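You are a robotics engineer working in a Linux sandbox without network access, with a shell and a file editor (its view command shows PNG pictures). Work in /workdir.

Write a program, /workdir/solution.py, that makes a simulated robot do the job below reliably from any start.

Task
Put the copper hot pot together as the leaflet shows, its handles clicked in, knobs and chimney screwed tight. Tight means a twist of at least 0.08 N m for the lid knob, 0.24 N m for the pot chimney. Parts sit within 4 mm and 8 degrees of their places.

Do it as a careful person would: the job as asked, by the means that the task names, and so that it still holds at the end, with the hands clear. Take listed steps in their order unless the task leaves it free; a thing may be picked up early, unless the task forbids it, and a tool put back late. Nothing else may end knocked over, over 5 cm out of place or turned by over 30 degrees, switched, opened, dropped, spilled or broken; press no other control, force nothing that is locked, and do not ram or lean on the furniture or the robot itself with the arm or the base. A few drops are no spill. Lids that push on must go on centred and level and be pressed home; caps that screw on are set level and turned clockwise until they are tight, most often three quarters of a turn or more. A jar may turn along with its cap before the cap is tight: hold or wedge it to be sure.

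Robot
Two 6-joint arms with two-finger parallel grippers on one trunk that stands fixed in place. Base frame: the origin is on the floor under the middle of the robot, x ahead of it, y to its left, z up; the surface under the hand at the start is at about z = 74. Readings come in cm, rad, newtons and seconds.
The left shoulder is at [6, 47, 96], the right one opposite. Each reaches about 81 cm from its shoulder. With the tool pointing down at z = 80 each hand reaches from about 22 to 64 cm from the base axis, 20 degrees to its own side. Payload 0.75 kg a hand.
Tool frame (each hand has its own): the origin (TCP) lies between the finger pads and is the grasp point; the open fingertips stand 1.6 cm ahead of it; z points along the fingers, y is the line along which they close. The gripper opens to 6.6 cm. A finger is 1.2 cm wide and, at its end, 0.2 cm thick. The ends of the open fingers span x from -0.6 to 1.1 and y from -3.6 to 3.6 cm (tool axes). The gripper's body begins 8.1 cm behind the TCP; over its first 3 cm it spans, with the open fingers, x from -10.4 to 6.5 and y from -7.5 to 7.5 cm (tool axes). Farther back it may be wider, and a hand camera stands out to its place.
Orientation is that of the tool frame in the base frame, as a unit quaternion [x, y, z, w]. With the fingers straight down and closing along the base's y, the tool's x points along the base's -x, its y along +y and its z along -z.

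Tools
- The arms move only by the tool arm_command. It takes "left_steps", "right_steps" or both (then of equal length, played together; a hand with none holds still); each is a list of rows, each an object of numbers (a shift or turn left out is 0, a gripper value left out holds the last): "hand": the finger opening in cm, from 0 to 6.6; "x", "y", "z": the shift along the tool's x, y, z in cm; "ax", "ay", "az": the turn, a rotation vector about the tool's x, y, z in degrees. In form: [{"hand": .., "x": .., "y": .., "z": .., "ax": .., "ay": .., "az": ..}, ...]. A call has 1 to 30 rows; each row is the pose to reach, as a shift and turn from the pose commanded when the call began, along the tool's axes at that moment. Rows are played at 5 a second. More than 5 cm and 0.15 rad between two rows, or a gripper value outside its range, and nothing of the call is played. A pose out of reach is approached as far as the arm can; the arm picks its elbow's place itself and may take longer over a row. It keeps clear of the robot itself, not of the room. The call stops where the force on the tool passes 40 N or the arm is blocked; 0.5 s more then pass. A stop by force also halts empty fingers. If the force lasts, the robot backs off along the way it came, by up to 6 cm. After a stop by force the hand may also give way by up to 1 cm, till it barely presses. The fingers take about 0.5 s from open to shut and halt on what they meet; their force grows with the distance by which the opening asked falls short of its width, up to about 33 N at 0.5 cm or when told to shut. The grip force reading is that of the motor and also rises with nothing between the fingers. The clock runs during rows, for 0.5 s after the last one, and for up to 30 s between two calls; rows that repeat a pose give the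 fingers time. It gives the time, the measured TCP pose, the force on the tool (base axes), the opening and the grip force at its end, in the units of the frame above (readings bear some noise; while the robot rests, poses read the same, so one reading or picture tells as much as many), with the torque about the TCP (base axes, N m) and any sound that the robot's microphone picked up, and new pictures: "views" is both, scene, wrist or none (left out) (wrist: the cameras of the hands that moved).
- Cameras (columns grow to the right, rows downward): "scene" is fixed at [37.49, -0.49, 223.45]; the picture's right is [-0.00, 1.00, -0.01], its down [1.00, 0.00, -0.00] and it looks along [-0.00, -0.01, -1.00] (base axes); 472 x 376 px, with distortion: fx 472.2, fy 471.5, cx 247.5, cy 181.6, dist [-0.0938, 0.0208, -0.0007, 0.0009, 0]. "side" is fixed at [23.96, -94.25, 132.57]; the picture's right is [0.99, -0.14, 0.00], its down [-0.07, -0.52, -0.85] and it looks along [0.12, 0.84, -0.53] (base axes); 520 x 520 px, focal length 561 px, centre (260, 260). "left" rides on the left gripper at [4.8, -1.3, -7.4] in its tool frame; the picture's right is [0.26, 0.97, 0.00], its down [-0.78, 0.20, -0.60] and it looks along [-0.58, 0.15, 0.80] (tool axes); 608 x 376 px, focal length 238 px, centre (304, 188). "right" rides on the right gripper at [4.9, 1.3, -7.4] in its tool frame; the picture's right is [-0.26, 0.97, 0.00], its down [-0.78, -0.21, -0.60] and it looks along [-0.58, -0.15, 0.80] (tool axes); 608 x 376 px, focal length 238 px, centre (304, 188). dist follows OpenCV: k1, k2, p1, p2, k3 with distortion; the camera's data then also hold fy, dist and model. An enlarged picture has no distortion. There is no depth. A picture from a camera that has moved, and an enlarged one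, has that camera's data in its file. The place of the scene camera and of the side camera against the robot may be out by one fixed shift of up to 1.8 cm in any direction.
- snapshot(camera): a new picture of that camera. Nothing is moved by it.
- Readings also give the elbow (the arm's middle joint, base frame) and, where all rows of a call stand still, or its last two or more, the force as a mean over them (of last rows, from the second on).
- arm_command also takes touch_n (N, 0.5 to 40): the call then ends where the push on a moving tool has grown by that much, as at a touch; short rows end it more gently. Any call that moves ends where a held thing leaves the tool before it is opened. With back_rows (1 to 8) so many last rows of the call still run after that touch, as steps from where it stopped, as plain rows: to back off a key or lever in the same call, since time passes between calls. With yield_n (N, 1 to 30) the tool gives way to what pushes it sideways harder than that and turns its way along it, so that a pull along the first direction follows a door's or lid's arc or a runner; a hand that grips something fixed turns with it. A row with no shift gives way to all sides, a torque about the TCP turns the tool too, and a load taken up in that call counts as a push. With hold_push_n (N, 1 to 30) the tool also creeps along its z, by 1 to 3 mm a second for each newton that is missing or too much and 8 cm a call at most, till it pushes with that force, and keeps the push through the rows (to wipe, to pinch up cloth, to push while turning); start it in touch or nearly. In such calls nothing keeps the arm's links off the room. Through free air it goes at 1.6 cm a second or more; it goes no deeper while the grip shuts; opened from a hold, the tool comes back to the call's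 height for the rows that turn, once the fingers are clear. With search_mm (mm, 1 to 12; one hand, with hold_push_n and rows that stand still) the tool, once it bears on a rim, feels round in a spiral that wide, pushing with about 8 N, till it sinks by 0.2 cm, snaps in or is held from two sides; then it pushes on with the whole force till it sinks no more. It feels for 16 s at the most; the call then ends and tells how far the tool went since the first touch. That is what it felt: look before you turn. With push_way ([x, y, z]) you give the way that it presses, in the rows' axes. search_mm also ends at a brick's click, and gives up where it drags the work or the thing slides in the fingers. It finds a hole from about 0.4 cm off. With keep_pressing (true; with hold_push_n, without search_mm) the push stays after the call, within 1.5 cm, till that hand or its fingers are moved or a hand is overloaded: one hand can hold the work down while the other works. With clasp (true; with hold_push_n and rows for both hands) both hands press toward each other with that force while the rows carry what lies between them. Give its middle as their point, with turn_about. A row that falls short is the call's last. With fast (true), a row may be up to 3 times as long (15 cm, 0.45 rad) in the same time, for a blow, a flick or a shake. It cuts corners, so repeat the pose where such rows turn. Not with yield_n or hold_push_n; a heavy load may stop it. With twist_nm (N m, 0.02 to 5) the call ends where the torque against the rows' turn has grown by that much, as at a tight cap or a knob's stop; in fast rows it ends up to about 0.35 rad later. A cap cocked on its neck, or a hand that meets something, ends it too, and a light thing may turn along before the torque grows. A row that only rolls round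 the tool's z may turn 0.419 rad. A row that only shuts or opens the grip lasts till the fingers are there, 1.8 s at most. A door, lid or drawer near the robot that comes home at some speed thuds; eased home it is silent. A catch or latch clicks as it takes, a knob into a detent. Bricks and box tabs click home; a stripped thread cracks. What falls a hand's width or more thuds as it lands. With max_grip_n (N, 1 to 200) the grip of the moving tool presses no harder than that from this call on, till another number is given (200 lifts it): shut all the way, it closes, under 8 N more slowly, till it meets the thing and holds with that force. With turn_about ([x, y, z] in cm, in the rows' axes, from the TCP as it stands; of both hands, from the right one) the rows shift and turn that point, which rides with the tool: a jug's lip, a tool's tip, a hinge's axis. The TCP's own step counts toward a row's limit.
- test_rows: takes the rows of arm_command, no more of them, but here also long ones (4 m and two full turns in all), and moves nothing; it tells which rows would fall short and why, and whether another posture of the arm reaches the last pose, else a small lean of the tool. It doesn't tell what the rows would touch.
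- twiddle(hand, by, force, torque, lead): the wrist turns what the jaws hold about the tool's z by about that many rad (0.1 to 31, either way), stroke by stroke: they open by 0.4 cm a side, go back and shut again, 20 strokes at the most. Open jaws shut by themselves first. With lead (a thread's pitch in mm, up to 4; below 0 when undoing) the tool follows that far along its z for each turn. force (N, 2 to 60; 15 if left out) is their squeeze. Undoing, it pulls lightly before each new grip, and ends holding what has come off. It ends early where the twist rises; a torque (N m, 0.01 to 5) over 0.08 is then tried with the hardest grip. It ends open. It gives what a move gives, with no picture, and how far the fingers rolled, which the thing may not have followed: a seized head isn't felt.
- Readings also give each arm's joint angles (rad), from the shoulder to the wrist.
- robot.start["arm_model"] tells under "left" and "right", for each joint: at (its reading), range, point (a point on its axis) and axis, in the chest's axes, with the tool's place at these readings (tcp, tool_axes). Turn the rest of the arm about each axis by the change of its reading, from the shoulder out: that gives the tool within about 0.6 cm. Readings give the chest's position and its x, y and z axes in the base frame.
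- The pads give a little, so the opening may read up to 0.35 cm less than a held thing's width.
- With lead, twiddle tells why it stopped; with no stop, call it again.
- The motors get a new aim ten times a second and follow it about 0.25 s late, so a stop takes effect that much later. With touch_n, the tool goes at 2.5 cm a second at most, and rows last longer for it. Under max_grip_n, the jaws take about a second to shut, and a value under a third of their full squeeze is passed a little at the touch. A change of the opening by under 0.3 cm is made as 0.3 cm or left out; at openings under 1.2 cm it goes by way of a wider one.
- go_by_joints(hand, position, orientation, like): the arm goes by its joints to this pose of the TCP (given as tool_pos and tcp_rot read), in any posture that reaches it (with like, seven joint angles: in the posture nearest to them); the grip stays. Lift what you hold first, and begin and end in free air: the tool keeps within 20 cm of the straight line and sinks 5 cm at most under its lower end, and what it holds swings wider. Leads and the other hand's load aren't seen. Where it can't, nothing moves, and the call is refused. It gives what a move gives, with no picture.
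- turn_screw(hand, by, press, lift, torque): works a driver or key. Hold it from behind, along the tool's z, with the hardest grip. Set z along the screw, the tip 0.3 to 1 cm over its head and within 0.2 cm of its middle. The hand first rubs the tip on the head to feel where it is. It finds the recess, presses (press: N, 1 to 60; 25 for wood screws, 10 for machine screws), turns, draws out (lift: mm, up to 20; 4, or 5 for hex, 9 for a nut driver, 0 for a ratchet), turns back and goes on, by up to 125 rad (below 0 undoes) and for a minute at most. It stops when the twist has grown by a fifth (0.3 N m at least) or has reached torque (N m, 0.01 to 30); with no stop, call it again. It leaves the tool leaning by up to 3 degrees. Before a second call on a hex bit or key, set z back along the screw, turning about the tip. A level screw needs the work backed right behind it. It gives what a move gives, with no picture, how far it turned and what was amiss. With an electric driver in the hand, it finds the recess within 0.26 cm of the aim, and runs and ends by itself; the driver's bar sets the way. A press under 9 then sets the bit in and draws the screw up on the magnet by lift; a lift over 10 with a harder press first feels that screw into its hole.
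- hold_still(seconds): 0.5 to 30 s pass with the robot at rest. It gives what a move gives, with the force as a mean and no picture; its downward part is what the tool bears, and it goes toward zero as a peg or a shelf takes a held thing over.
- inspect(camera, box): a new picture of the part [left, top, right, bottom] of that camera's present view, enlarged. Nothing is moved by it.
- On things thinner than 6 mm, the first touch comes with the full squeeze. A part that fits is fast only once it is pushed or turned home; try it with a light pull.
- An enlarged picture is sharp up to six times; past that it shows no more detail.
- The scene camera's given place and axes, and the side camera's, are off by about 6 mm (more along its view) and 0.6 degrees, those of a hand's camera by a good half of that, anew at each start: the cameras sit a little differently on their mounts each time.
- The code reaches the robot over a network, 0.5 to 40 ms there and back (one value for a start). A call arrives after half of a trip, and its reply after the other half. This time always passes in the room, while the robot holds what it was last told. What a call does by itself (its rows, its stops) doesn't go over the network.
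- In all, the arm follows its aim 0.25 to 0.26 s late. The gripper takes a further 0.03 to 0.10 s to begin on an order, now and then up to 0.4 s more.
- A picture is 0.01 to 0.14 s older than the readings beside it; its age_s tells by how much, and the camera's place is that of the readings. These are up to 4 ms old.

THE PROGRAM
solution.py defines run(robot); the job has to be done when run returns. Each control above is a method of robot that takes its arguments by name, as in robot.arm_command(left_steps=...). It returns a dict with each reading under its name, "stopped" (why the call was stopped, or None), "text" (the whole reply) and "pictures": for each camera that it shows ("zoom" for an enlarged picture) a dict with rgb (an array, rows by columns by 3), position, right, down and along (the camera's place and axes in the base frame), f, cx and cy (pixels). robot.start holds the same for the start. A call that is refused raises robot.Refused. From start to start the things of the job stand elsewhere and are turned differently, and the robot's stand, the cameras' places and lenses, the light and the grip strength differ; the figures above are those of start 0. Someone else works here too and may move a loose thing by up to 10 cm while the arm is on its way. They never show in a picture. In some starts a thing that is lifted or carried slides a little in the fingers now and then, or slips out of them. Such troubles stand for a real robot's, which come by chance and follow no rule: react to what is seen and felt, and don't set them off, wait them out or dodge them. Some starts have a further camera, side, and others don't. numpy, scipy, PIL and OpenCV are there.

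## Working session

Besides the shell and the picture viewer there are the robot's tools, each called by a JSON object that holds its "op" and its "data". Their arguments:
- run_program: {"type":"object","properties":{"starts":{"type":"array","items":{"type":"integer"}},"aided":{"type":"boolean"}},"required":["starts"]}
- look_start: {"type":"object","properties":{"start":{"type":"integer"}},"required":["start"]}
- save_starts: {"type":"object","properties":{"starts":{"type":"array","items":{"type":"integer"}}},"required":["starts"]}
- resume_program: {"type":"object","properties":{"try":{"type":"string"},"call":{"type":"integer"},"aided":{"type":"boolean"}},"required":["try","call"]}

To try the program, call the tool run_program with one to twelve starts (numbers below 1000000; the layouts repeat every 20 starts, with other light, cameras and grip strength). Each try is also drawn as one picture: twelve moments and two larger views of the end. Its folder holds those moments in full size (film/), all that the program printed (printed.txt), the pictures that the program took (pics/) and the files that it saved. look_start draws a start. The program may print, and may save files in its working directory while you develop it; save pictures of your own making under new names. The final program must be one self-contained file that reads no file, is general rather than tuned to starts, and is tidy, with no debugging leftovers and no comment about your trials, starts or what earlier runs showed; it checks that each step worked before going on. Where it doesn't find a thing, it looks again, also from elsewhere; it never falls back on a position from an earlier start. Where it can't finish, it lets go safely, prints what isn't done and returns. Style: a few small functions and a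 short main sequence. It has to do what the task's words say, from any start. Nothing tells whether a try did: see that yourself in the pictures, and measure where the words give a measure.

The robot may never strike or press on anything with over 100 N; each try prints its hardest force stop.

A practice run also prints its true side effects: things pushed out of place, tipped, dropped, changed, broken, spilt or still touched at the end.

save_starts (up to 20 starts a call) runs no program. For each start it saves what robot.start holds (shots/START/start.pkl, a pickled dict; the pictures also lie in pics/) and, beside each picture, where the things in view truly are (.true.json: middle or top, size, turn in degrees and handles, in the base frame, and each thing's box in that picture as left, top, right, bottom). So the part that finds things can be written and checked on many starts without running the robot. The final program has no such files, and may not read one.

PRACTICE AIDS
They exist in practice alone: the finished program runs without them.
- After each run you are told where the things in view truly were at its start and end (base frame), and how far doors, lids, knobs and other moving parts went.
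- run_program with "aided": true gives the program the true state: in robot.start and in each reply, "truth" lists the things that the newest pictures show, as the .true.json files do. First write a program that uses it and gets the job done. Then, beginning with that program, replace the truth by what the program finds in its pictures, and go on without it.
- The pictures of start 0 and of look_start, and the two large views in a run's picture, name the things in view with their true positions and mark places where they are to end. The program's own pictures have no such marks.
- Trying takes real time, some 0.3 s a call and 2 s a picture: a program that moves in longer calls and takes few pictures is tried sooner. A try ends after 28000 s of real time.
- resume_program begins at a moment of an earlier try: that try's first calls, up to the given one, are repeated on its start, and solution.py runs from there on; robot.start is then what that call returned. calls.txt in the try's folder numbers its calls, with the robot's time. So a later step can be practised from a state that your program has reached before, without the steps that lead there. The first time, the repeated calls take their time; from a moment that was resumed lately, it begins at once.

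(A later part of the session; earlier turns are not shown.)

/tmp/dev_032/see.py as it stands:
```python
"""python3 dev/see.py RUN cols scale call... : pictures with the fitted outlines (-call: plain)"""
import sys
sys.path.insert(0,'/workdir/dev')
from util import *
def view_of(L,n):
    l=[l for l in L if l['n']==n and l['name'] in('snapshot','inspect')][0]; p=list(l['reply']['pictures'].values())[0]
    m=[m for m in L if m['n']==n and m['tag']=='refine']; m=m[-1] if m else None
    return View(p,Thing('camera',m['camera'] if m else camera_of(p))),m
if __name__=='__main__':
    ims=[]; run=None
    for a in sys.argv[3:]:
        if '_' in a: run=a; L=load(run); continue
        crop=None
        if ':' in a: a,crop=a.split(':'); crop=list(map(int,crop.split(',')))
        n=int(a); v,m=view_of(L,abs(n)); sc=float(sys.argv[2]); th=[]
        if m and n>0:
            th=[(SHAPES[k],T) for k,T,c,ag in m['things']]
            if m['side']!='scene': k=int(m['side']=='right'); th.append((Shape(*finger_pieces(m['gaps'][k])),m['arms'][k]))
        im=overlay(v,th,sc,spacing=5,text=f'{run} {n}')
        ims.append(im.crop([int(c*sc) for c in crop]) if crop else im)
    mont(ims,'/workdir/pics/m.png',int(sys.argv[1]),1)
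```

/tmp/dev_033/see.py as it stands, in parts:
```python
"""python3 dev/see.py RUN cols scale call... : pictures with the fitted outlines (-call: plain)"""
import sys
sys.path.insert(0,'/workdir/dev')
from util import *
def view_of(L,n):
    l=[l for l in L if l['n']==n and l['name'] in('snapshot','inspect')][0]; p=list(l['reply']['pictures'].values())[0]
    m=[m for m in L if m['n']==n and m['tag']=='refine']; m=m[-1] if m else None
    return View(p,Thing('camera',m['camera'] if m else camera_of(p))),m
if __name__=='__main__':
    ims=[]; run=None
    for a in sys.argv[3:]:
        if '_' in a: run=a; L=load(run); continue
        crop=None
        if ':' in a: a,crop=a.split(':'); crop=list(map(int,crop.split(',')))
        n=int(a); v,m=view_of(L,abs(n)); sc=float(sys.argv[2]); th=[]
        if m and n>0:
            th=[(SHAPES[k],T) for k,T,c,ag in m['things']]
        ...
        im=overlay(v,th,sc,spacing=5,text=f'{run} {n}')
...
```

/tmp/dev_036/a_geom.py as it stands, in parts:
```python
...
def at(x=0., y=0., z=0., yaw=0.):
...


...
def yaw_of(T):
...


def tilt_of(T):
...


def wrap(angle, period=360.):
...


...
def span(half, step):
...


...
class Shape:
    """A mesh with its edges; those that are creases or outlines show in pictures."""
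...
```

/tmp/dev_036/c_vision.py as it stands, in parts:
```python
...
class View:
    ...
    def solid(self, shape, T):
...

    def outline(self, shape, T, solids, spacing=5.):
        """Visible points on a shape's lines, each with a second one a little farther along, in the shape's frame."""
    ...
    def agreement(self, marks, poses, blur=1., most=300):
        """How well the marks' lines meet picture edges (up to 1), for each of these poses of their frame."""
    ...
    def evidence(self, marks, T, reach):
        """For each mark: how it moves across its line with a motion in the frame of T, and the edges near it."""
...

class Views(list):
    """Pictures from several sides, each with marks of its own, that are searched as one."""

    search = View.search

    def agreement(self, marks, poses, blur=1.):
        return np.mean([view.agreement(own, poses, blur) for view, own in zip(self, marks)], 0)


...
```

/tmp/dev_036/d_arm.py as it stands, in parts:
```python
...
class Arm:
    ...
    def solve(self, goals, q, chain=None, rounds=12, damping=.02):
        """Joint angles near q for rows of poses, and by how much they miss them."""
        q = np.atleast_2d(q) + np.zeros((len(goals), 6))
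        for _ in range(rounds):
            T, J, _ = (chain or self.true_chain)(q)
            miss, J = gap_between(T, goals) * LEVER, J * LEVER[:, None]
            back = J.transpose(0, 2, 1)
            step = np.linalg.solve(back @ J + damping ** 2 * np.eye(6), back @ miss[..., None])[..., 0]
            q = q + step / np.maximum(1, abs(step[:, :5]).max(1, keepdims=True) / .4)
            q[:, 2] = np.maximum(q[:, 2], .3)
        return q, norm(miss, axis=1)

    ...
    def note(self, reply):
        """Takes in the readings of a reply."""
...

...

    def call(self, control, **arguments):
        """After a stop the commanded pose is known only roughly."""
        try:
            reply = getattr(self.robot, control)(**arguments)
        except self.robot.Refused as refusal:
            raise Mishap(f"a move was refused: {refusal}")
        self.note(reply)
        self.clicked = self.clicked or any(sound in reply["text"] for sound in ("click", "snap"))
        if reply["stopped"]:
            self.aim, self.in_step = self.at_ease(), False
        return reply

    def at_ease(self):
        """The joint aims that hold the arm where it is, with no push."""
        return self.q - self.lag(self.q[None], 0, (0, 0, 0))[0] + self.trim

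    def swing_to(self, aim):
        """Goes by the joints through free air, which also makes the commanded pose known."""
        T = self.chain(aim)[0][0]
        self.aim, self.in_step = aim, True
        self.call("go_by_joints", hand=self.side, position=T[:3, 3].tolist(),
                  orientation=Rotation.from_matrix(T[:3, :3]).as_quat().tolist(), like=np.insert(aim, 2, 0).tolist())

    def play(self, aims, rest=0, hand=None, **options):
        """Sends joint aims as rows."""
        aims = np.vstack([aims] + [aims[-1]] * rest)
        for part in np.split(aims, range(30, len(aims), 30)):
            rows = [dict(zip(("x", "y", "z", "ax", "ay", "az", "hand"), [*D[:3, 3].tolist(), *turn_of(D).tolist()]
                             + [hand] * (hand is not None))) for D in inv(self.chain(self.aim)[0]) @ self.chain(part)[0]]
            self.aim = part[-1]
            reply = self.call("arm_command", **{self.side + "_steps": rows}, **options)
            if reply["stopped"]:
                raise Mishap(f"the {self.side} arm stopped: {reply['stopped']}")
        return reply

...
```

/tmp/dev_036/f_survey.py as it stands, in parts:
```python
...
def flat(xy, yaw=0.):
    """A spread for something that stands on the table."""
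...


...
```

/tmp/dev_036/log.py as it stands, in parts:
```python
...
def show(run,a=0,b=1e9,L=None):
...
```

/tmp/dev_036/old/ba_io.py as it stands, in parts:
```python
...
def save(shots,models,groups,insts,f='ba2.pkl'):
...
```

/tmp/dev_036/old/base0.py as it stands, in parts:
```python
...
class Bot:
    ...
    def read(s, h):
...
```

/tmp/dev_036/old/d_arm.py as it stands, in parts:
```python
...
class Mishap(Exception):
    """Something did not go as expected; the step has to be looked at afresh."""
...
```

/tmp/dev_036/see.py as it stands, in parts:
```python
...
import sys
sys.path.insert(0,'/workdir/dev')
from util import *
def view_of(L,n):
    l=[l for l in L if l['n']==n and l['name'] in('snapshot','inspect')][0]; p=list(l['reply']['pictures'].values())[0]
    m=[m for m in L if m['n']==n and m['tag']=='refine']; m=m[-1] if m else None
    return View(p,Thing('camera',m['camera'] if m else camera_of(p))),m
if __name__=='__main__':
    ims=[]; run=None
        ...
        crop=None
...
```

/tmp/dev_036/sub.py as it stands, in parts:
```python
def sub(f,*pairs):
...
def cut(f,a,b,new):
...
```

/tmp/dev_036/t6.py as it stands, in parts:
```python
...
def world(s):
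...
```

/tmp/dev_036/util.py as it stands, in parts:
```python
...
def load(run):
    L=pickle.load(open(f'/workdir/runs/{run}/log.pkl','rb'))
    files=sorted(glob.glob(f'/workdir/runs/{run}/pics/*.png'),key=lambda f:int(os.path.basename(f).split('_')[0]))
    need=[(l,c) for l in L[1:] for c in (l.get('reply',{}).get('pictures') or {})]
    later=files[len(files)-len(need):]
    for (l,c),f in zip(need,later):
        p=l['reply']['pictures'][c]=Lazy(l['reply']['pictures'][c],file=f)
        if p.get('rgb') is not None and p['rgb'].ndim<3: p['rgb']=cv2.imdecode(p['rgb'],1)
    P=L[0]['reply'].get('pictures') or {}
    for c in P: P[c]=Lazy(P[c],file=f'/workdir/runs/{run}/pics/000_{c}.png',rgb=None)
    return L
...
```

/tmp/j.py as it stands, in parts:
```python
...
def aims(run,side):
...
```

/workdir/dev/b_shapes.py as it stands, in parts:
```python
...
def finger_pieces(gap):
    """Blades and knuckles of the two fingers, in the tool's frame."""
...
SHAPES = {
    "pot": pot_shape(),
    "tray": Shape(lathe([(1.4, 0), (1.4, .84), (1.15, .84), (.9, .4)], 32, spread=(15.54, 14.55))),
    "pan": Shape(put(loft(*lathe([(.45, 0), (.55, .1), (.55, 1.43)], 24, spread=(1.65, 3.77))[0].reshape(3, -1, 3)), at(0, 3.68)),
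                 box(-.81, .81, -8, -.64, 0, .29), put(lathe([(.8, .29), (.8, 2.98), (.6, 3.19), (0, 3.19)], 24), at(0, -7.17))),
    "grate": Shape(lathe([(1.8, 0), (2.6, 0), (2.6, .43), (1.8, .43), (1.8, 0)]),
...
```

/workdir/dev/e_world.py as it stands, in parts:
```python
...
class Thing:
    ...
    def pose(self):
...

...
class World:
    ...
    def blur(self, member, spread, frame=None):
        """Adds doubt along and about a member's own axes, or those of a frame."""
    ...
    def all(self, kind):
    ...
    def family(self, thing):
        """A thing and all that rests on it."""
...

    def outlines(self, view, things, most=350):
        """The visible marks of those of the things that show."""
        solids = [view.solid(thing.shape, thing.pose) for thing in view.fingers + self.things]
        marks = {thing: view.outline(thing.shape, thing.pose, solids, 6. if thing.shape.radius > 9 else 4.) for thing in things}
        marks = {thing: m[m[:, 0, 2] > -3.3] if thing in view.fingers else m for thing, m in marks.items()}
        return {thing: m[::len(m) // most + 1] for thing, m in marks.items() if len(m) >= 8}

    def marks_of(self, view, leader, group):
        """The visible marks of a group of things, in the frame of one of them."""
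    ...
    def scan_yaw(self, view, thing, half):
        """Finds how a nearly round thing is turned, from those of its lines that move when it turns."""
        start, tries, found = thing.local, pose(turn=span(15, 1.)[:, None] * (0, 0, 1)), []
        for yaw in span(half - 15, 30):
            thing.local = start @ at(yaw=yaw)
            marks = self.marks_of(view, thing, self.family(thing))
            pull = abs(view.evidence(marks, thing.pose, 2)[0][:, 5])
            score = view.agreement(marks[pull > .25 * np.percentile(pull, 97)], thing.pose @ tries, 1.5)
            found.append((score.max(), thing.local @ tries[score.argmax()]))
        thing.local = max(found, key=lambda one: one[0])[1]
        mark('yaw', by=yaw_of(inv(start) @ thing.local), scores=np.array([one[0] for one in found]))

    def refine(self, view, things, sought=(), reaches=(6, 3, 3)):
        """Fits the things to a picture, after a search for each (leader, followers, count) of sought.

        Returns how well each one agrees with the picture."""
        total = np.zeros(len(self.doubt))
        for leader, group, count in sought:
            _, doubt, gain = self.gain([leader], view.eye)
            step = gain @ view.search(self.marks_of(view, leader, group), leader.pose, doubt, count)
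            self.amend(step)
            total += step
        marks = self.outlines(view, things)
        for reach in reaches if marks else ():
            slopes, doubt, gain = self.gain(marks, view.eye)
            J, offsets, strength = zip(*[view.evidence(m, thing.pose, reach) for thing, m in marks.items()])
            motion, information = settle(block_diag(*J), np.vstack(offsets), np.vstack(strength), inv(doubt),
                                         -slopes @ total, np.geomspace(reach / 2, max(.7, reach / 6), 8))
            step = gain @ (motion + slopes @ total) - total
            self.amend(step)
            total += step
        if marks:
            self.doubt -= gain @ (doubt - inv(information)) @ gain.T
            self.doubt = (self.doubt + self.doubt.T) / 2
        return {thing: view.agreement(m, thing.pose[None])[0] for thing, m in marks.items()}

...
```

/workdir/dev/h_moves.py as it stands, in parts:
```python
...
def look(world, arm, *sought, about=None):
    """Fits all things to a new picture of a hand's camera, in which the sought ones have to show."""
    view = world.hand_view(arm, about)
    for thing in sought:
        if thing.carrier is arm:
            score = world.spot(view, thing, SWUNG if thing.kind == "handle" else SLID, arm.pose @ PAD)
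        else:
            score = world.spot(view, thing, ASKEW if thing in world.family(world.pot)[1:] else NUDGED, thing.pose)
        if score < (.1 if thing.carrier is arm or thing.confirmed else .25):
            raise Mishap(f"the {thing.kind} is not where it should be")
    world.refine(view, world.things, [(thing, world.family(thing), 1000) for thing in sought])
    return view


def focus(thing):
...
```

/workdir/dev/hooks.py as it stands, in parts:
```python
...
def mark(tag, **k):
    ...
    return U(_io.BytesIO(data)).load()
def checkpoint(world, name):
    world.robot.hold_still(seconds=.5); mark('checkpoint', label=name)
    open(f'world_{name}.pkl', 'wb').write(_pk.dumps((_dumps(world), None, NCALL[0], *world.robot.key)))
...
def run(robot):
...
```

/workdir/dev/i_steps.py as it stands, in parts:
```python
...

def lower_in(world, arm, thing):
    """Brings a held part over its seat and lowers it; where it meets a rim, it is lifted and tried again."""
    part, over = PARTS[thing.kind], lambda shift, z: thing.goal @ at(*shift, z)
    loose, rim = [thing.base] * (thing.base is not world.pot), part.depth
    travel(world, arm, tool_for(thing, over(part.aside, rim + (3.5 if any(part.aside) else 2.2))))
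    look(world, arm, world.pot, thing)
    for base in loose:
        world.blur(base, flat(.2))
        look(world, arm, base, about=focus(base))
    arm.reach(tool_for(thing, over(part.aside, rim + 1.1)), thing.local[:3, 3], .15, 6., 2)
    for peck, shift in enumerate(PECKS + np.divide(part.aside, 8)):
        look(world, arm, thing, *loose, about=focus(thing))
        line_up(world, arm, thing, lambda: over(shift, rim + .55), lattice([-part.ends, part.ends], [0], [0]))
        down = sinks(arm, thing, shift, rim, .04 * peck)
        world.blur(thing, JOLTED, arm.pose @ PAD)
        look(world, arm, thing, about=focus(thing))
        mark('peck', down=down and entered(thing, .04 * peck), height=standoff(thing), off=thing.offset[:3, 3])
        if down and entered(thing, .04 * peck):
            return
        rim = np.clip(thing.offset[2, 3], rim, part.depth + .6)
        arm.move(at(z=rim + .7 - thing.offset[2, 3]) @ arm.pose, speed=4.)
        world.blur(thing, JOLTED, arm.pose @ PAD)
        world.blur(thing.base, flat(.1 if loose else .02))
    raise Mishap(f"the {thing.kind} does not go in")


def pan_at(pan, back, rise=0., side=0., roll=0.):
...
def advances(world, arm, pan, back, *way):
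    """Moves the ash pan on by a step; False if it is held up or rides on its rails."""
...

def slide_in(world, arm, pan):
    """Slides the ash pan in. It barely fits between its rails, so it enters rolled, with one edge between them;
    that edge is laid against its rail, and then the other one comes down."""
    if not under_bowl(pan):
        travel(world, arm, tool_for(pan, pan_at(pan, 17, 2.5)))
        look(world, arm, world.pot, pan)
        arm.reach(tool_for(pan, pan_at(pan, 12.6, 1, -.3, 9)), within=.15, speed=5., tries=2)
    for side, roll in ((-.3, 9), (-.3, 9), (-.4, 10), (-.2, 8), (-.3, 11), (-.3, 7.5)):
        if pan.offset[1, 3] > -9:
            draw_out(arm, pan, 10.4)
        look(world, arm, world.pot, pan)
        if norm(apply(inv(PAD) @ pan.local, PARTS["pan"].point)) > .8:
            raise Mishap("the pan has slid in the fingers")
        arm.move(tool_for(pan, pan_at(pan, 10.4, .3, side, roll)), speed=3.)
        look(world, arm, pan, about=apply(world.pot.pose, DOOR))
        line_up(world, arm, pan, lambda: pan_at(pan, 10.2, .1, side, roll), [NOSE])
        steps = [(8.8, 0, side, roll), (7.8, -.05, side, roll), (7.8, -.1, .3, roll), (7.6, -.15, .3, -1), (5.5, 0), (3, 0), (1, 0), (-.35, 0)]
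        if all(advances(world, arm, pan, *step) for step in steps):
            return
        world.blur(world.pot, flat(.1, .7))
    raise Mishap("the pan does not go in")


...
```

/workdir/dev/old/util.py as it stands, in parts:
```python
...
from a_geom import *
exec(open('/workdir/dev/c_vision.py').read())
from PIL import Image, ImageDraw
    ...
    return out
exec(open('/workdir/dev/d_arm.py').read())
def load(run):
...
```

View /workdir/pics/m.png

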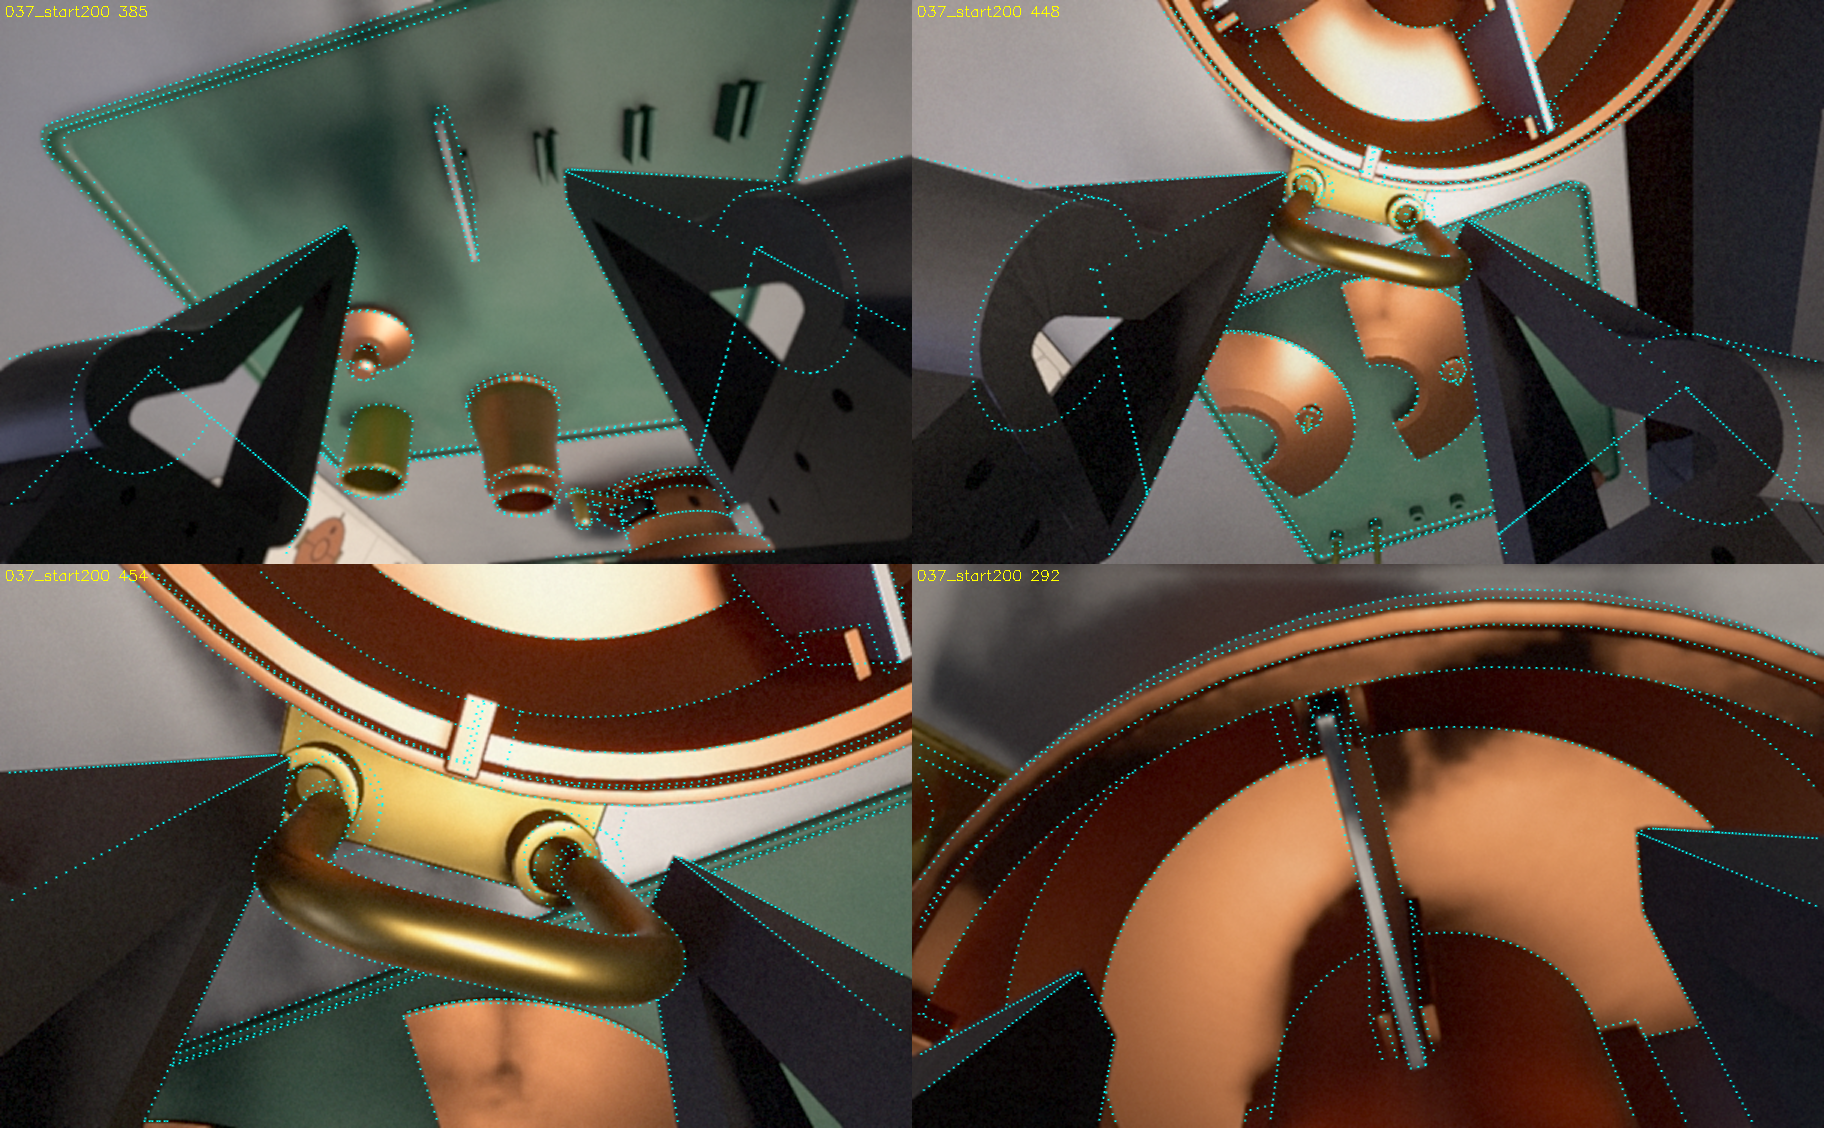

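```bash
cd /workdir && cat > dev/t18.py <<'E'
"""fine yaw scan of the pot with its own marks"""
import sys
sys.path.insert(0,'/workdir/dev')
from util import *
from see import view_of
from multiprocessing import Pool
def one(run):
    L=load(run); R=[]; k=0
    for l in L:
        if l['name'] in('inspect','snapshot'): pic=l
        if l['tag']=='checkpoint': k=l['label']
        if l['tag']=='refine' and 'pot' in l['sought'] and len(pic['who'])>3 and pic['who'][-4] in('lower_in','slide_in') and l['side']!='scene':
            v,m=view_of(L,l['n']); s=l['side']=='right'; th=l['things']; P=th[2][1]
            p=[t for t in pic['reply'].get('truth') or [] if 'hot pot' in t['name']]
            if not p: continue
            solids=[v.solid(SHAPES[y[0]],y[1]) for y in th]+[v.solid(Shape(*finger_pieces(m['gaps'][s])),m['arms'][s])]
            marks=v.outline(SHAPES['pot'],P,solids,2.); pull=abs(v.evidence(marks,P,2)[0][:,5]); marks=marks[pull>.25*np.percentile(pull,97)]
            ys=span(5,.25); sc=v.agreement(marks,P@pose(turn=ys[:,None]*(0,0,1)),1.); j=sc.argmax(); near=sc[abs(ys)<.6].max()
            other=sc[abs(ys-ys[j])>1.2].max()
            R.append((int(run[-3:]),l['n'],k,len(marks),wrap(p[0]['yaw']-yaw_of(P),180),ys[j],sc[j],near,other))
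    return R
if __name__=='__main__':
    R=np.array(sum(Pool(2).map(one,[r for r in sorted(os.listdir('/workdir/runs')) if r[:3] in('036','037')]),[])); np.save('/tmp/t18.npy',R)
    for k in range(16):
        Q=R[(R[:,2]==k)&(R[:,0]!=200)]; print(k,len(Q),'marks',int(np.median(Q[:,3])),'best %.2f margin %.2f/%.2f'%(np.median(Q[:,6]),np.median(Q[:,6]-Q[:,8]),(Q[:,6]-Q[:,8]).min()),'shift %.2f sd %.2f'%(Q[:,5].mean(),Q[:,5].std()))
    print(R[(abs(R[:,5])>.9)|(abs(R[:,4])>1.3)])
E
time python3 dev/t18.py
```

```text
0 55 marks 27 best 0.25 margin 0.02/0.00 shift -0.78 sd 2.41
1 23 marks 272 best 0.37 margin 0.13/0.04 shift 0.03 sd 0.30
2 23 marks 411 best 0.41 margin 0.14/0.05 shift -0.02 sd 0.18
3 23 marks 497 best 0.62 margin 0.25/0.20 shift -0.14 sd 0.14
4 23 marks 401 best 0.54 margin 0.23/0.20 shift 0.16 sd 0.14
5 23 marks 435 best 0.59 margin 0.20/0.16 shift 0.07 sd 0.20
6 23 marks 467 best 0.63 margin 0.26/0.21 shift -0.03 sd 0.11
7 23 marks 307 best 0.54 margin 0.28/0.16 shift -0.01 sd 0.17
8 23 marks 304 best 0.51 margin 0.27/0.23 shift 0.01 sd 0.19
9 22 marks 65 best 0.64 margin 0.03/0.00 shift -1.19 sd 2.16
10 22 marks 153 best 0.80 margin 0.01/0.00 shift 0.00 sd 1.51
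11 22 marks 153 best 0.50 margin 0.28/0.01 shift -0.10 sd 0.25
12 23 marks 205 best 0.51 margin 0.27/0.00 shift 0.07 sd 0.30
13 22 marks 206 best 0.50 margin 0.16/0.00 shift 0.05 sd 0.58
14 22 marks 230 best 0.83 margin 0.01/0.00 shift -0.23 sd 1.33
15 22 marks 199 best 0.83 margin 0.01/0.00 shift 0.23 sd 0.85
[[ 180.     58.      0.     40.     -0.56    1.25    0.29    0.28    0.29]
 [ 180.     61.      0.     29.     -0.57    1.75    0.28    0.26    0.26]
 [ 180.    518.      9.     21.     -0.04   -5.      0.25    0.05    0.19]
 [ 180.    550.     10.    163.     -0.05   -1.25    0.87    0.87    0.86]
 [ 180.   1072.     15.    231.     -0.34    1.75    0.83    0.83    0.83]
 [ 181.     60.      0.     22.     -0.44    5.     -0.21   -0.31   -0.23]
 [ 181.    602.     10.    373.     -0.04    2.5     0.71    0.7     0.71]
 [ 183.     83.      0.     32.      0.38    1.25    0.25    0.24    0.24]
 [ 183.     86.      0.     24.      0.4    -2.25    0.54    0.47    0.54]
 [ 185.     58.      0.     20.      0.27    2.5     0.01   -0.02   -0.02]
 [ 185.     60.      0.     24.      0.26   -1.25    0.29    0.27    0.28]
 [ 185.     69.      0.     25.      0.47   -4.25    0.38    0.35    0.37]
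 [ 185.     82.      0.     30.      0.07   -3.25    0.6     0.55    0.59]
 [ 185.    496.      9.     47.      0.28   -4.75    0.41    0.33    0.33]
 [ 185.    535.     10.    221.      0.31    1.75    0.8     0.8     0.8 ]
 [ 185.    916.     13.    325.     -0.19   -1.25    0.86    0.86    0.86]
 [ 186.     62.      0.     22.      0.47    2.      0.12    0.08    0.11]
 [ 186.     80.      0.     29.     -0.48   -2.25    0.34    0.27    0.31]
 [ 186.   1069.     15.    257.      0.53    1.      0.86    0.85    0.84]
 [ 187.     52.      0.     27.      0.33    2.5    -0.15   -0.19   -0.17]
 [ 187.     54.      0.     28.      0.33    1.75    0.08    0.06    0.06]
 [ 187.    558.      9.     59.     -0.51    1.      0.68    0.66    0.61]
 [ 188.     89.      0.     25.     -0.24   -2.      0.04   -0.03    0.03]
 [ 188.     91.      0.     30.     -0.22   -1.75    0.26    0.21    0.23]
 [ 188.    101.      0.     30.     -0.04   -4.      0.25    0.18    0.24]
 [ 188.    115.      0.     34.     -1.59   -3.5     0.28    0.19    0.25]
 [ 188.   1078.     14.    245.     -0.62    1.25    0.91    0.9     0.9 ]
 [ 188.   1110.     15.    234.     -0.52    1.5     0.88    0.88    0.88]
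 [ 189.     58.      0.     31.     -0.3    -4.25    0.18    0.16    0.16]
 [ 189.     60.      0.     25.     -0.31   -5.      0.21    0.05    0.14]
 [ 189.     71.      0.     25.     -0.35   -2.5     0.12    0.09    0.11]
 [ 191.     64.      0.     26.     -0.34    1.25    0.33    0.31    0.32]
 [ 191.    647.     10.    224.      0.21   -2.      0.81    0.8     0.8 ]
 [ 191.   1164.     14.    294.      0.13   -1.25    0.88    0.88    0.88]
 [ 194.     46.      0.     59.      0.28    4.25    0.37    0.31    0.35]
 [ 194.     48.      0.     27.      0.28   -4.      0.14    0.11    0.13]
 [ 194.    552.     10.    221.      0.32    1.25    0.79    0.79    0.79]
 [ 194.    808.     12.    418.     -0.44    1.      0.83    0.83    0.82]
 [ 194.   1095.     15.    215.     -0.59   -1.      0.85    0.84    0.84]
 [ 197.     63.      0.     29.      0.03    3.5     0.29    0.24    0.27]
 [ 197.    509.      9.     22.      0.15   -5.      0.21   -0.04    0.04]
 [ 197.    541.     10.    131.      0.1     1.25    0.77    0.77    0.76]
 [ 197.   1056.     14.    253.     -0.5     1.25    0.86    0.85    0.85]
 [ 199.     92.      0.     22.      0.     -2.25    0.39    0.34    0.37]
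 [ 199.     94.      0.     27.      0.01   -1.25    0.3     0.27    0.27]
 [ 200.     57.      0.     35.      0.26    3.75    0.21    0.16    0.21]
 [ 200.     89.      0.     30.     -1.48   -2.25    0.18    0.17    0.17]
 [ 200.    133.      1.    166.     -2.     -3.      0.28    0.23    0.25]
 [ 200.    166.      2.    163.     -2.07   -2.      0.21    0.2     0.21]
 [ 200.    200.      3.    423.     -2.04   -2.25    0.61    0.28    0.41]
 [ 200.    276.      4.    343.     -2.13   -2.      0.51    0.21    0.31]
 [ 200.    308.      5.    363.     -2.1    -2.      0.58    0.38    0.41]
 [ 200.    395.      6.    407.     -2.09   -1.75    0.62    0.33    0.45]
 [ 200.    448.      7.    271.     -1.91   -1.5     0.43    0.21    0.24]
 [ 200.    567.      7.    264.     -1.63   -1.75    0.43    0.23    0.33]
 [ 200.    681.      7.    298.     -1.52   -2.      0.47    0.2     0.27]
 [ 200.    788.      7.    318.     -1.46   -2.25    0.47    0.18    0.29]
 [ 200.    973.      8.    333.     -2.38   -2.25    0.5     0.18    0.23]
 [ 202.     59.      0.     23.     -0.24   -3.25    0.     -0.08   -0.01]
 [ 202.     62.      0.     24.     -0.22   -2.      0.2     0.2     0.2 ]
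 [ 202.   1127.     14.    238.     -1.51   -1.75    0.43    0.22    0.22]
 [ 202.   1158.     15.    195.     -1.26   -1.25    0.4     0.28    0.21]
 [ 203.     60.      0.     23.      0.32    3.5     0.06   -0.05    0.06]
 [ 203.    517.     10.    138.      0.29    1.25    0.88    0.87    0.87]
 [ 203.    995.     14.     14.     -0.25   -5.      0.12    0.05    0.05]
 [ 204.     63.      0.     29.      0.32   -4.5     0.49    0.45    0.45]
 [ 204.    654.     10.     14.      0.26   -5.      0.08   -0.04   -0.04]
 [ 204.   1204.     15.    240.     -0.43    1.25    0.91    0.91    0.91]
 [ 210.     52.      0.     30.     -0.     -1.75    0.03    0.03    0.03]
 [ 210.     54.      0.     30.     -0.     -2.75    0.16    0.11    0.16]
 [ 210.    474.      9.    430.     -0.51   -2.25    0.74    0.74    0.74]
 [ 210.    507.     10.    172.     -0.49   -1.      0.82    0.82    0.82]
 [ 210.    883.     13.     20.      0.5     1.5     0.5     0.35    0.32]
 [ 210.    995.     14.      9.      0.43    1.      0.3     0.21    0.26]
 [ 210.   1025.     15.    173.      0.39    2.      0.81    0.8     0.8 ]
 [ 211.     57.      0.     44.      0.18   -1.25    0.18    0.16    0.17]
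 [ 211.     59.      0.     38.      0.19   -1.      0.28    0.27    0.27]
 [ 212.     65.      0.     19.     -0.11    5.     -0.06   -0.15   -0.1 ]
 [ 212.    556.      9.    404.      0.56    1.      0.78    0.78    0.77]
 [ 213.    114.      0.     31.     -0.63   -1.75    0.22    0.2     0.22]
 [ 213.    574.      9.     44.     -0.53   -2.25    0.48    0.31    0.31]
 [ 213.    611.     10.    230.     -0.51    1.25    0.83    0.82    0.82]
 [ 213.    993.     13.    266.     -0.36    1.25    0.84    0.84    0.83]
 [ 213.   1121.     14.    228.     -0.21    1.      0.9     0.9     0.89]
 [ 215.     55.      0.     47.      0.34   -1.5     0.13    0.12    0.12]
 [ 215.     58.      0.     32.      0.32   -1.75    0.41    0.39    0.39]
 [ 215.    480.      9.     64.     -0.5     1.25    0.61    0.57    0.57]
 [ 216.     94.      0.     30.      0.23   -3.5     0.12    0.07    0.12]
 [ 216.    567.      9.     20.      0.17   -5.      0.29    0.01    0.16]
 [ 216.   1139.     14.    218.    -13.92   -0.5     0.9     0.9     0.9 ]
 [ 216.   1171.     15.    192.    -13.9    -0.5     0.92    0.92    0.91]
 [ 218.     84.      0.     29.      0.03   -1.25    0.03    0.02    0.01]
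 [ 218.     86.      0.     27.      0.02   -2.25    0.24    0.23    0.24]
 [ 218.    553.      9.    435.     -0.4    -1.5     0.81    0.8     0.81]
 [ 219.     91.      0.     25.      0.54   -2.     -0.05   -0.06   -0.06]
 [ 219.     93.      0.     25.      0.54   -1.75    0.2     0.11    0.17]
 [ 219.    512.      9.     48.      0.29   -4.25    0.45    0.44    0.44]
 [ 219.   1040.     14.    232.     -0.63    1.5     0.88    0.88    0.88]]
real	1m6.519s
user	1m27.011s
sys	0m3.792s
```

```bash
cd /workdir && python3 dev/brief.py 037_start216 | grep -E "k1[123]|lid" | cut -c1-260; python3 dev/brief.py 037_start210 037_start213 | grep -E "k9" | cut -c1-400; python3 - <<'E'
import sys
sys.path.insert(0,'/workdir/dev')
from util import *
L=pickle.load(open('/workdir/runs/037_start200/log.pkl','rb'))
for l in L:
    if l['n']>=1220:
        if l['tag']=='follow': print(l['n'],'follow',l['side'],l['start'][:3,3],l['goal'][:3,3],l['got'][:3,3],round(180-tilt_of(l['got'])),l['q'],l['want'])
        elif l['name']!='mark': print(l['n'],l['name'],l['who'][-5:],l['reply'].get('stopped'),l['reply'].get('left_finger_gap'))
E
```

```text
 k9@550 t753 peck+(0.13) lid -0.5 -0.2 -0.0 /0d 
 k10@594 t809 !!597 the lid is not where it should be!! again pot 0.45 by 0.1 0.1 again lid 0.87 by -4.1 -7.4 peck+(0.02) lid -0.6 -0.0 -0.0 /0d 
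 k11@634 t878 POT peck+(0.24) S0.04 S0.01 S0.04 T(0.03 0.06 0.10 0.16) knob 0.1 -0.1 -0.1 /0d 
 k12@801 t1062 POT peck+(-0.04) S0.05 S0.06 S0.02 T(-0.02 0.02 0.16 0.13) knob 0.5 0.2 -0.1 /0d 
 k13@978 t1270 peck+(0.68) S0.09 S0.10 S0.51 T(0.00 0.57 0.47) chimney 1.2 -0.4 0.1 /0d 
 k9@459 t637 peck+(-0.01) lid -0.2 -0.6 -0.1 /0d 
 k9@560 t774 peck+(0.00) lid -0.0 -1.0 0.0 /0d 
1220 inspect ['bring_in', 'lower_in', 'look', 'hand_view', 'picture'] None None
1221 arm_command ['recover', 'back_off', 'grip', 'play', 'call'] None 5.4
1222 arm_command ['move', '_logged_follow', 'follow', 'play', 'call'] None 5.4
1222 follow left [27.35  3.58 89.09] [25.82  6.9  90.7 ] [25.95  6.93 90.84] 67 [ 1.08  0.16  2.46 -0.04 -0.67  0.05] [ 1.08  0.16  2.46 -0.04 -0.67  0.06]
1223 arm_command ['recover', 'back_off', 'grip', 'play', 'call'] None 6.59
1224 arm_command ['travel', '_logged_follow', 'follow', 'play', 'call'] None 6.59
1224 follow left [26.05  7.04 90.82] [ 11.  27. 105.] [22.5  12.14 94.75] 50 [ 1.12 -0.22  2.48 -0.49 -0.04  0.47] [ 1.32 -0.53  2.1   0.05  1.54 -0.2 ]
1224 follow left [22.5  12.14 94.75] [ 11.  27. 105.] [22.5  12.14 94.75] 50 [ 1.12 -0.22  2.48 -0.49 -0.04  0.47] [ 1.32 -0.53  2.1   0.05  1.54 -0.2 ]
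1224 follow left [22.5  12.14 94.75] [ 11.  27. 105.] [22.5  12.14 94.75] 50 [ 1.12 -0.22  2.48 -0.49 -0.04  0.47] [ 1.32 -0.53  2.1   0.05  1.54 -0.2 ]
1224 follow left [22.5  12.14 94.75] [ 11.  27. 105.] [22.5  12.14 94.75] 50 [ 1.12 -0.22  2.48 -0.49 -0.04  0.47] [ 1.32 -0.53  2.1   0.05  1.54 -0.2 ]
1224 follow left [22.5  12.14 94.75] [ 11.  27. 105.] [22.5  12.14 94.75] 50 [ 1.12 -0.22  2.48 -0.49 -0.04  0.47] [ 1.32 -0.53  2.1   0.05  1.54 -0.2 ]
1224 follow left [22.5  12.14 94.75] [ 11.  27. 105.] [22.5  12.14 94.75] 50 [ 1.12 -0.22  2.48 -0.49 -0.04  0.47] [ 1.32 -0.53  2.1   0.05  1.54 -0.2 ]
```

```bash
cd /workdir && python3 - <<'E'
import sys; sys.path.insert(0,'/workdir/dev')
from sub import *
cut('d_arm.py','    def call(self, control','    def at_ease','''    def call(self, control, aim, **arguments):
        """Sends a move that ends at these joint aims. After a stop the commanded pose is known only roughly."""
        try:
            reply = getattr(self.robot, control)(**arguments)
        except self.robot.Refused as refusal:
            raise Mishap(f"a move was refused: {refusal}")
        self.note(reply)
        self.clicked = self.clicked or any(sound in reply["text"] for sound in ("click", "snap"))
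        self.aim = self.at_ease() if reply["stopped"] else aim
        self.in_step = not reply["stopped"] and (self.in_step or control == "go_by_joints")
        return reply

''')
sub('d_arm.py','''        self.aim, self.in_step = aim, True
        self.call("go_by_joints", hand''','''        self.call("go_by_joints", aim, hand''','''            self.aim = part[-1]
            reply = self.call("arm_command", **{''','''            reply = self.call("arm_command", part[-1], **{''',
'''            q[:, 2] = np.maximum(q[:, 2], .3)
''','''            q[:, [2, 4]] = np.maximum(q[:, [2, 4]], (.3, .15))
''')
sub('e_world.py','''    def outlines(self, view, things, most=350):
        """The visible marks of those of the things that show."""
        solids = [view.solid(thing.shape, thing.pose) for thing in view.fingers + self.things]
''','''    def solids(self, view):
        return [view.solid(thing.shape, thing.pose) for thing in view.fingers + self.things]

    def outlines(self, view, things, most=350):
        """The visible marks of those of the things that show."""
        solids = self.solids(view)
''','''            marks = self.marks_of(view, thing, self.family(thing))
            pull = abs(view.evidence(marks, thing.pose, 2)[0][:, 5])
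            score = view.agreement(marks[pull > .25 * np.percentile(pull, 97)], thing.pose @ tries, 1.5)
''','''            marks = view.turning(self.marks_of(view, thing, self.family(thing)), thing.pose)
            score = view.agreement(marks, thing.pose @ tries, 1.5)
''','''    def refine(self, view''','''    def check_yaw(self, view):
        """A touch may turn the pot a little; that shows in its lugs, ribs and sockets alone."""
        pot, yaws = self.pot, span(6, .25)
        marks = view.turning(view.outline(pot.shape, pot.pose, self.solids(view), 2.), pot.pose)
        score = view.agreement(marks, pot.pose @ pose(turn=yaws[:, None] * (0, 0, 1)))
        if len(marks) > 100 and score.max() > score[abs(yaws) < .6].max() + .1:
            mark('yaw', by=yaws[score.argmax()], scores=np.array([score.max(), score[abs(yaws) < .6].max()]))
            pot.local = pot.local @ at(yaw=yaws[score.argmax()])
            self.blur(pot, flat(0, .5))
            for part in self.family(pot)[1:]:
                self.blur(part, flat(0, 1), pot.pose)

    def refine(self, view''')
s=open('/workdir/dev/c_vision.py').read()
a='''

class Views(list):'''
assert s.count(a)==1
s=s.replace(a,'''
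    def turning(self, marks, T):
        """Those of the marks that move across their lines when their frame turns about its z."""
        pull = abs(self.evidence(marks, T, 2)[0][:, 5]) if len(marks) else np.zeros(1)
        return marks[pull[:len(marks)] > .25 * np.percentile(pull, 97)]
'''+a)
open('/workdir/dev/c_vision.py','w').write(s)
sub('h_moves.py','''    world.refine(view, world.things, [(thing, world.family(thing), 1000) for thing in sought])
    return view''','''    world.refine(view, world.things, [(thing, world.family(thing), 1000) for thing in sought])
    if world.pot in sought:
        world.check_yaw(view)
    return view''')
sub('i_steps.py','''        world.blur(thing.base, flat(.1 if loose else .02))
''','''        world.blur(thing.base, flat(.1 if loose else .02))
        if peck % 3 == 1:
            look(world, arm, world.pot)
''','''        if all(advances(world, arm, pan, *step) for step in steps):
            return
        world.blur(world.pot, flat(.1, .7))
''','''        inside = all(advances(world, arm, pan, *step) for step in steps)
        world.blur(world.pot, flat(.1, .7))
        if inside:
            return
''')
E
python3 dev/brief.py 037_start204 | grep k9 | cut -c1-400;  python3 dev/pecks.py 037_start204 560 700 lid | cut -c1-160 | head -12
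```

```text
 k9@524 t697 peck-(0.62) peck-(0.83) peck-(0.81) peck-(0.57) peck-(0.62) peck-(0.56) peck-(1.15) peck+(0.21) lid 1.5 0.0 0.0 /0d 
567 peck 0.81 est [ 0.19 -5.1 ] z11.97 yaw0.2 tilt [-0.53 -1.75] ag 0.73 | true [ 0.23 -5.01] z[11.3 15.5] yaw 1 t3 potT0
579 peck 0.57 est [ 0.2  -5.16] z11.92 yaw-0.0 tilt [-0.13 -0.73] ag 0.72 | true [ 0.23 -5.01] z[11.3 15.5] yaw 1 t3 potT0
591 peck 0.62 est [ 0.2  -5.19] z11.91 yaw0.1 tilt [-0.47 -0.95] ag 0.72 | true [ 0.32 -5.05] z[11.3 15.5] yaw 1 t3 potT0
603 peck 0.56 est [ 0.04 -5.09] z11.94 yaw-0.1 tilt [-0.21 -0.58] ag 0.70 | true [ 0.14 -4.96] z[11.3 15.5] yaw 0 t3 potT0
617 peck 1.15 est [ 0.36 -5.01] z12.46 yaw-0.4 tilt [ 0.03 -1.01] ag 0.41 | true [ 0.23 -4.78] z[10.8 17.5] yaw 1 t11 potT0
631 peck 0.21 est [ 0.02 -5.13] z11.65 yaw-0.0 tilt [ 0.18 -0.24] ag 0.69 | true [ 0.09 -5.05] z[11.5 14.6] yaw -1 t0 potT0
640 placed 0.00 est [ 0.15 -5.04] z11.48 yaw-0.1 tilt [-0.01  0.  ] ag 0.79 | true [ 0.09 -5.05] z[11.5 14.6] yaw 0 t0 potT0
671 peck 0.03 est [0.01 5.03] z11.44 yaw-179.5 tilt [ 0.31 -0.45] ag 0.81 | true [-0.    5.01] z[11.5 14.6] yaw -180 t0 potT0
680 placed 0.00 est [ 0.16 -5.04] z11.50 yaw-0.0 tilt [-0.15 -0.03] ag 0.81 | true [ 0.09 -5.05] z[11.5 14.6] yaw 0 t0 potT0
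```

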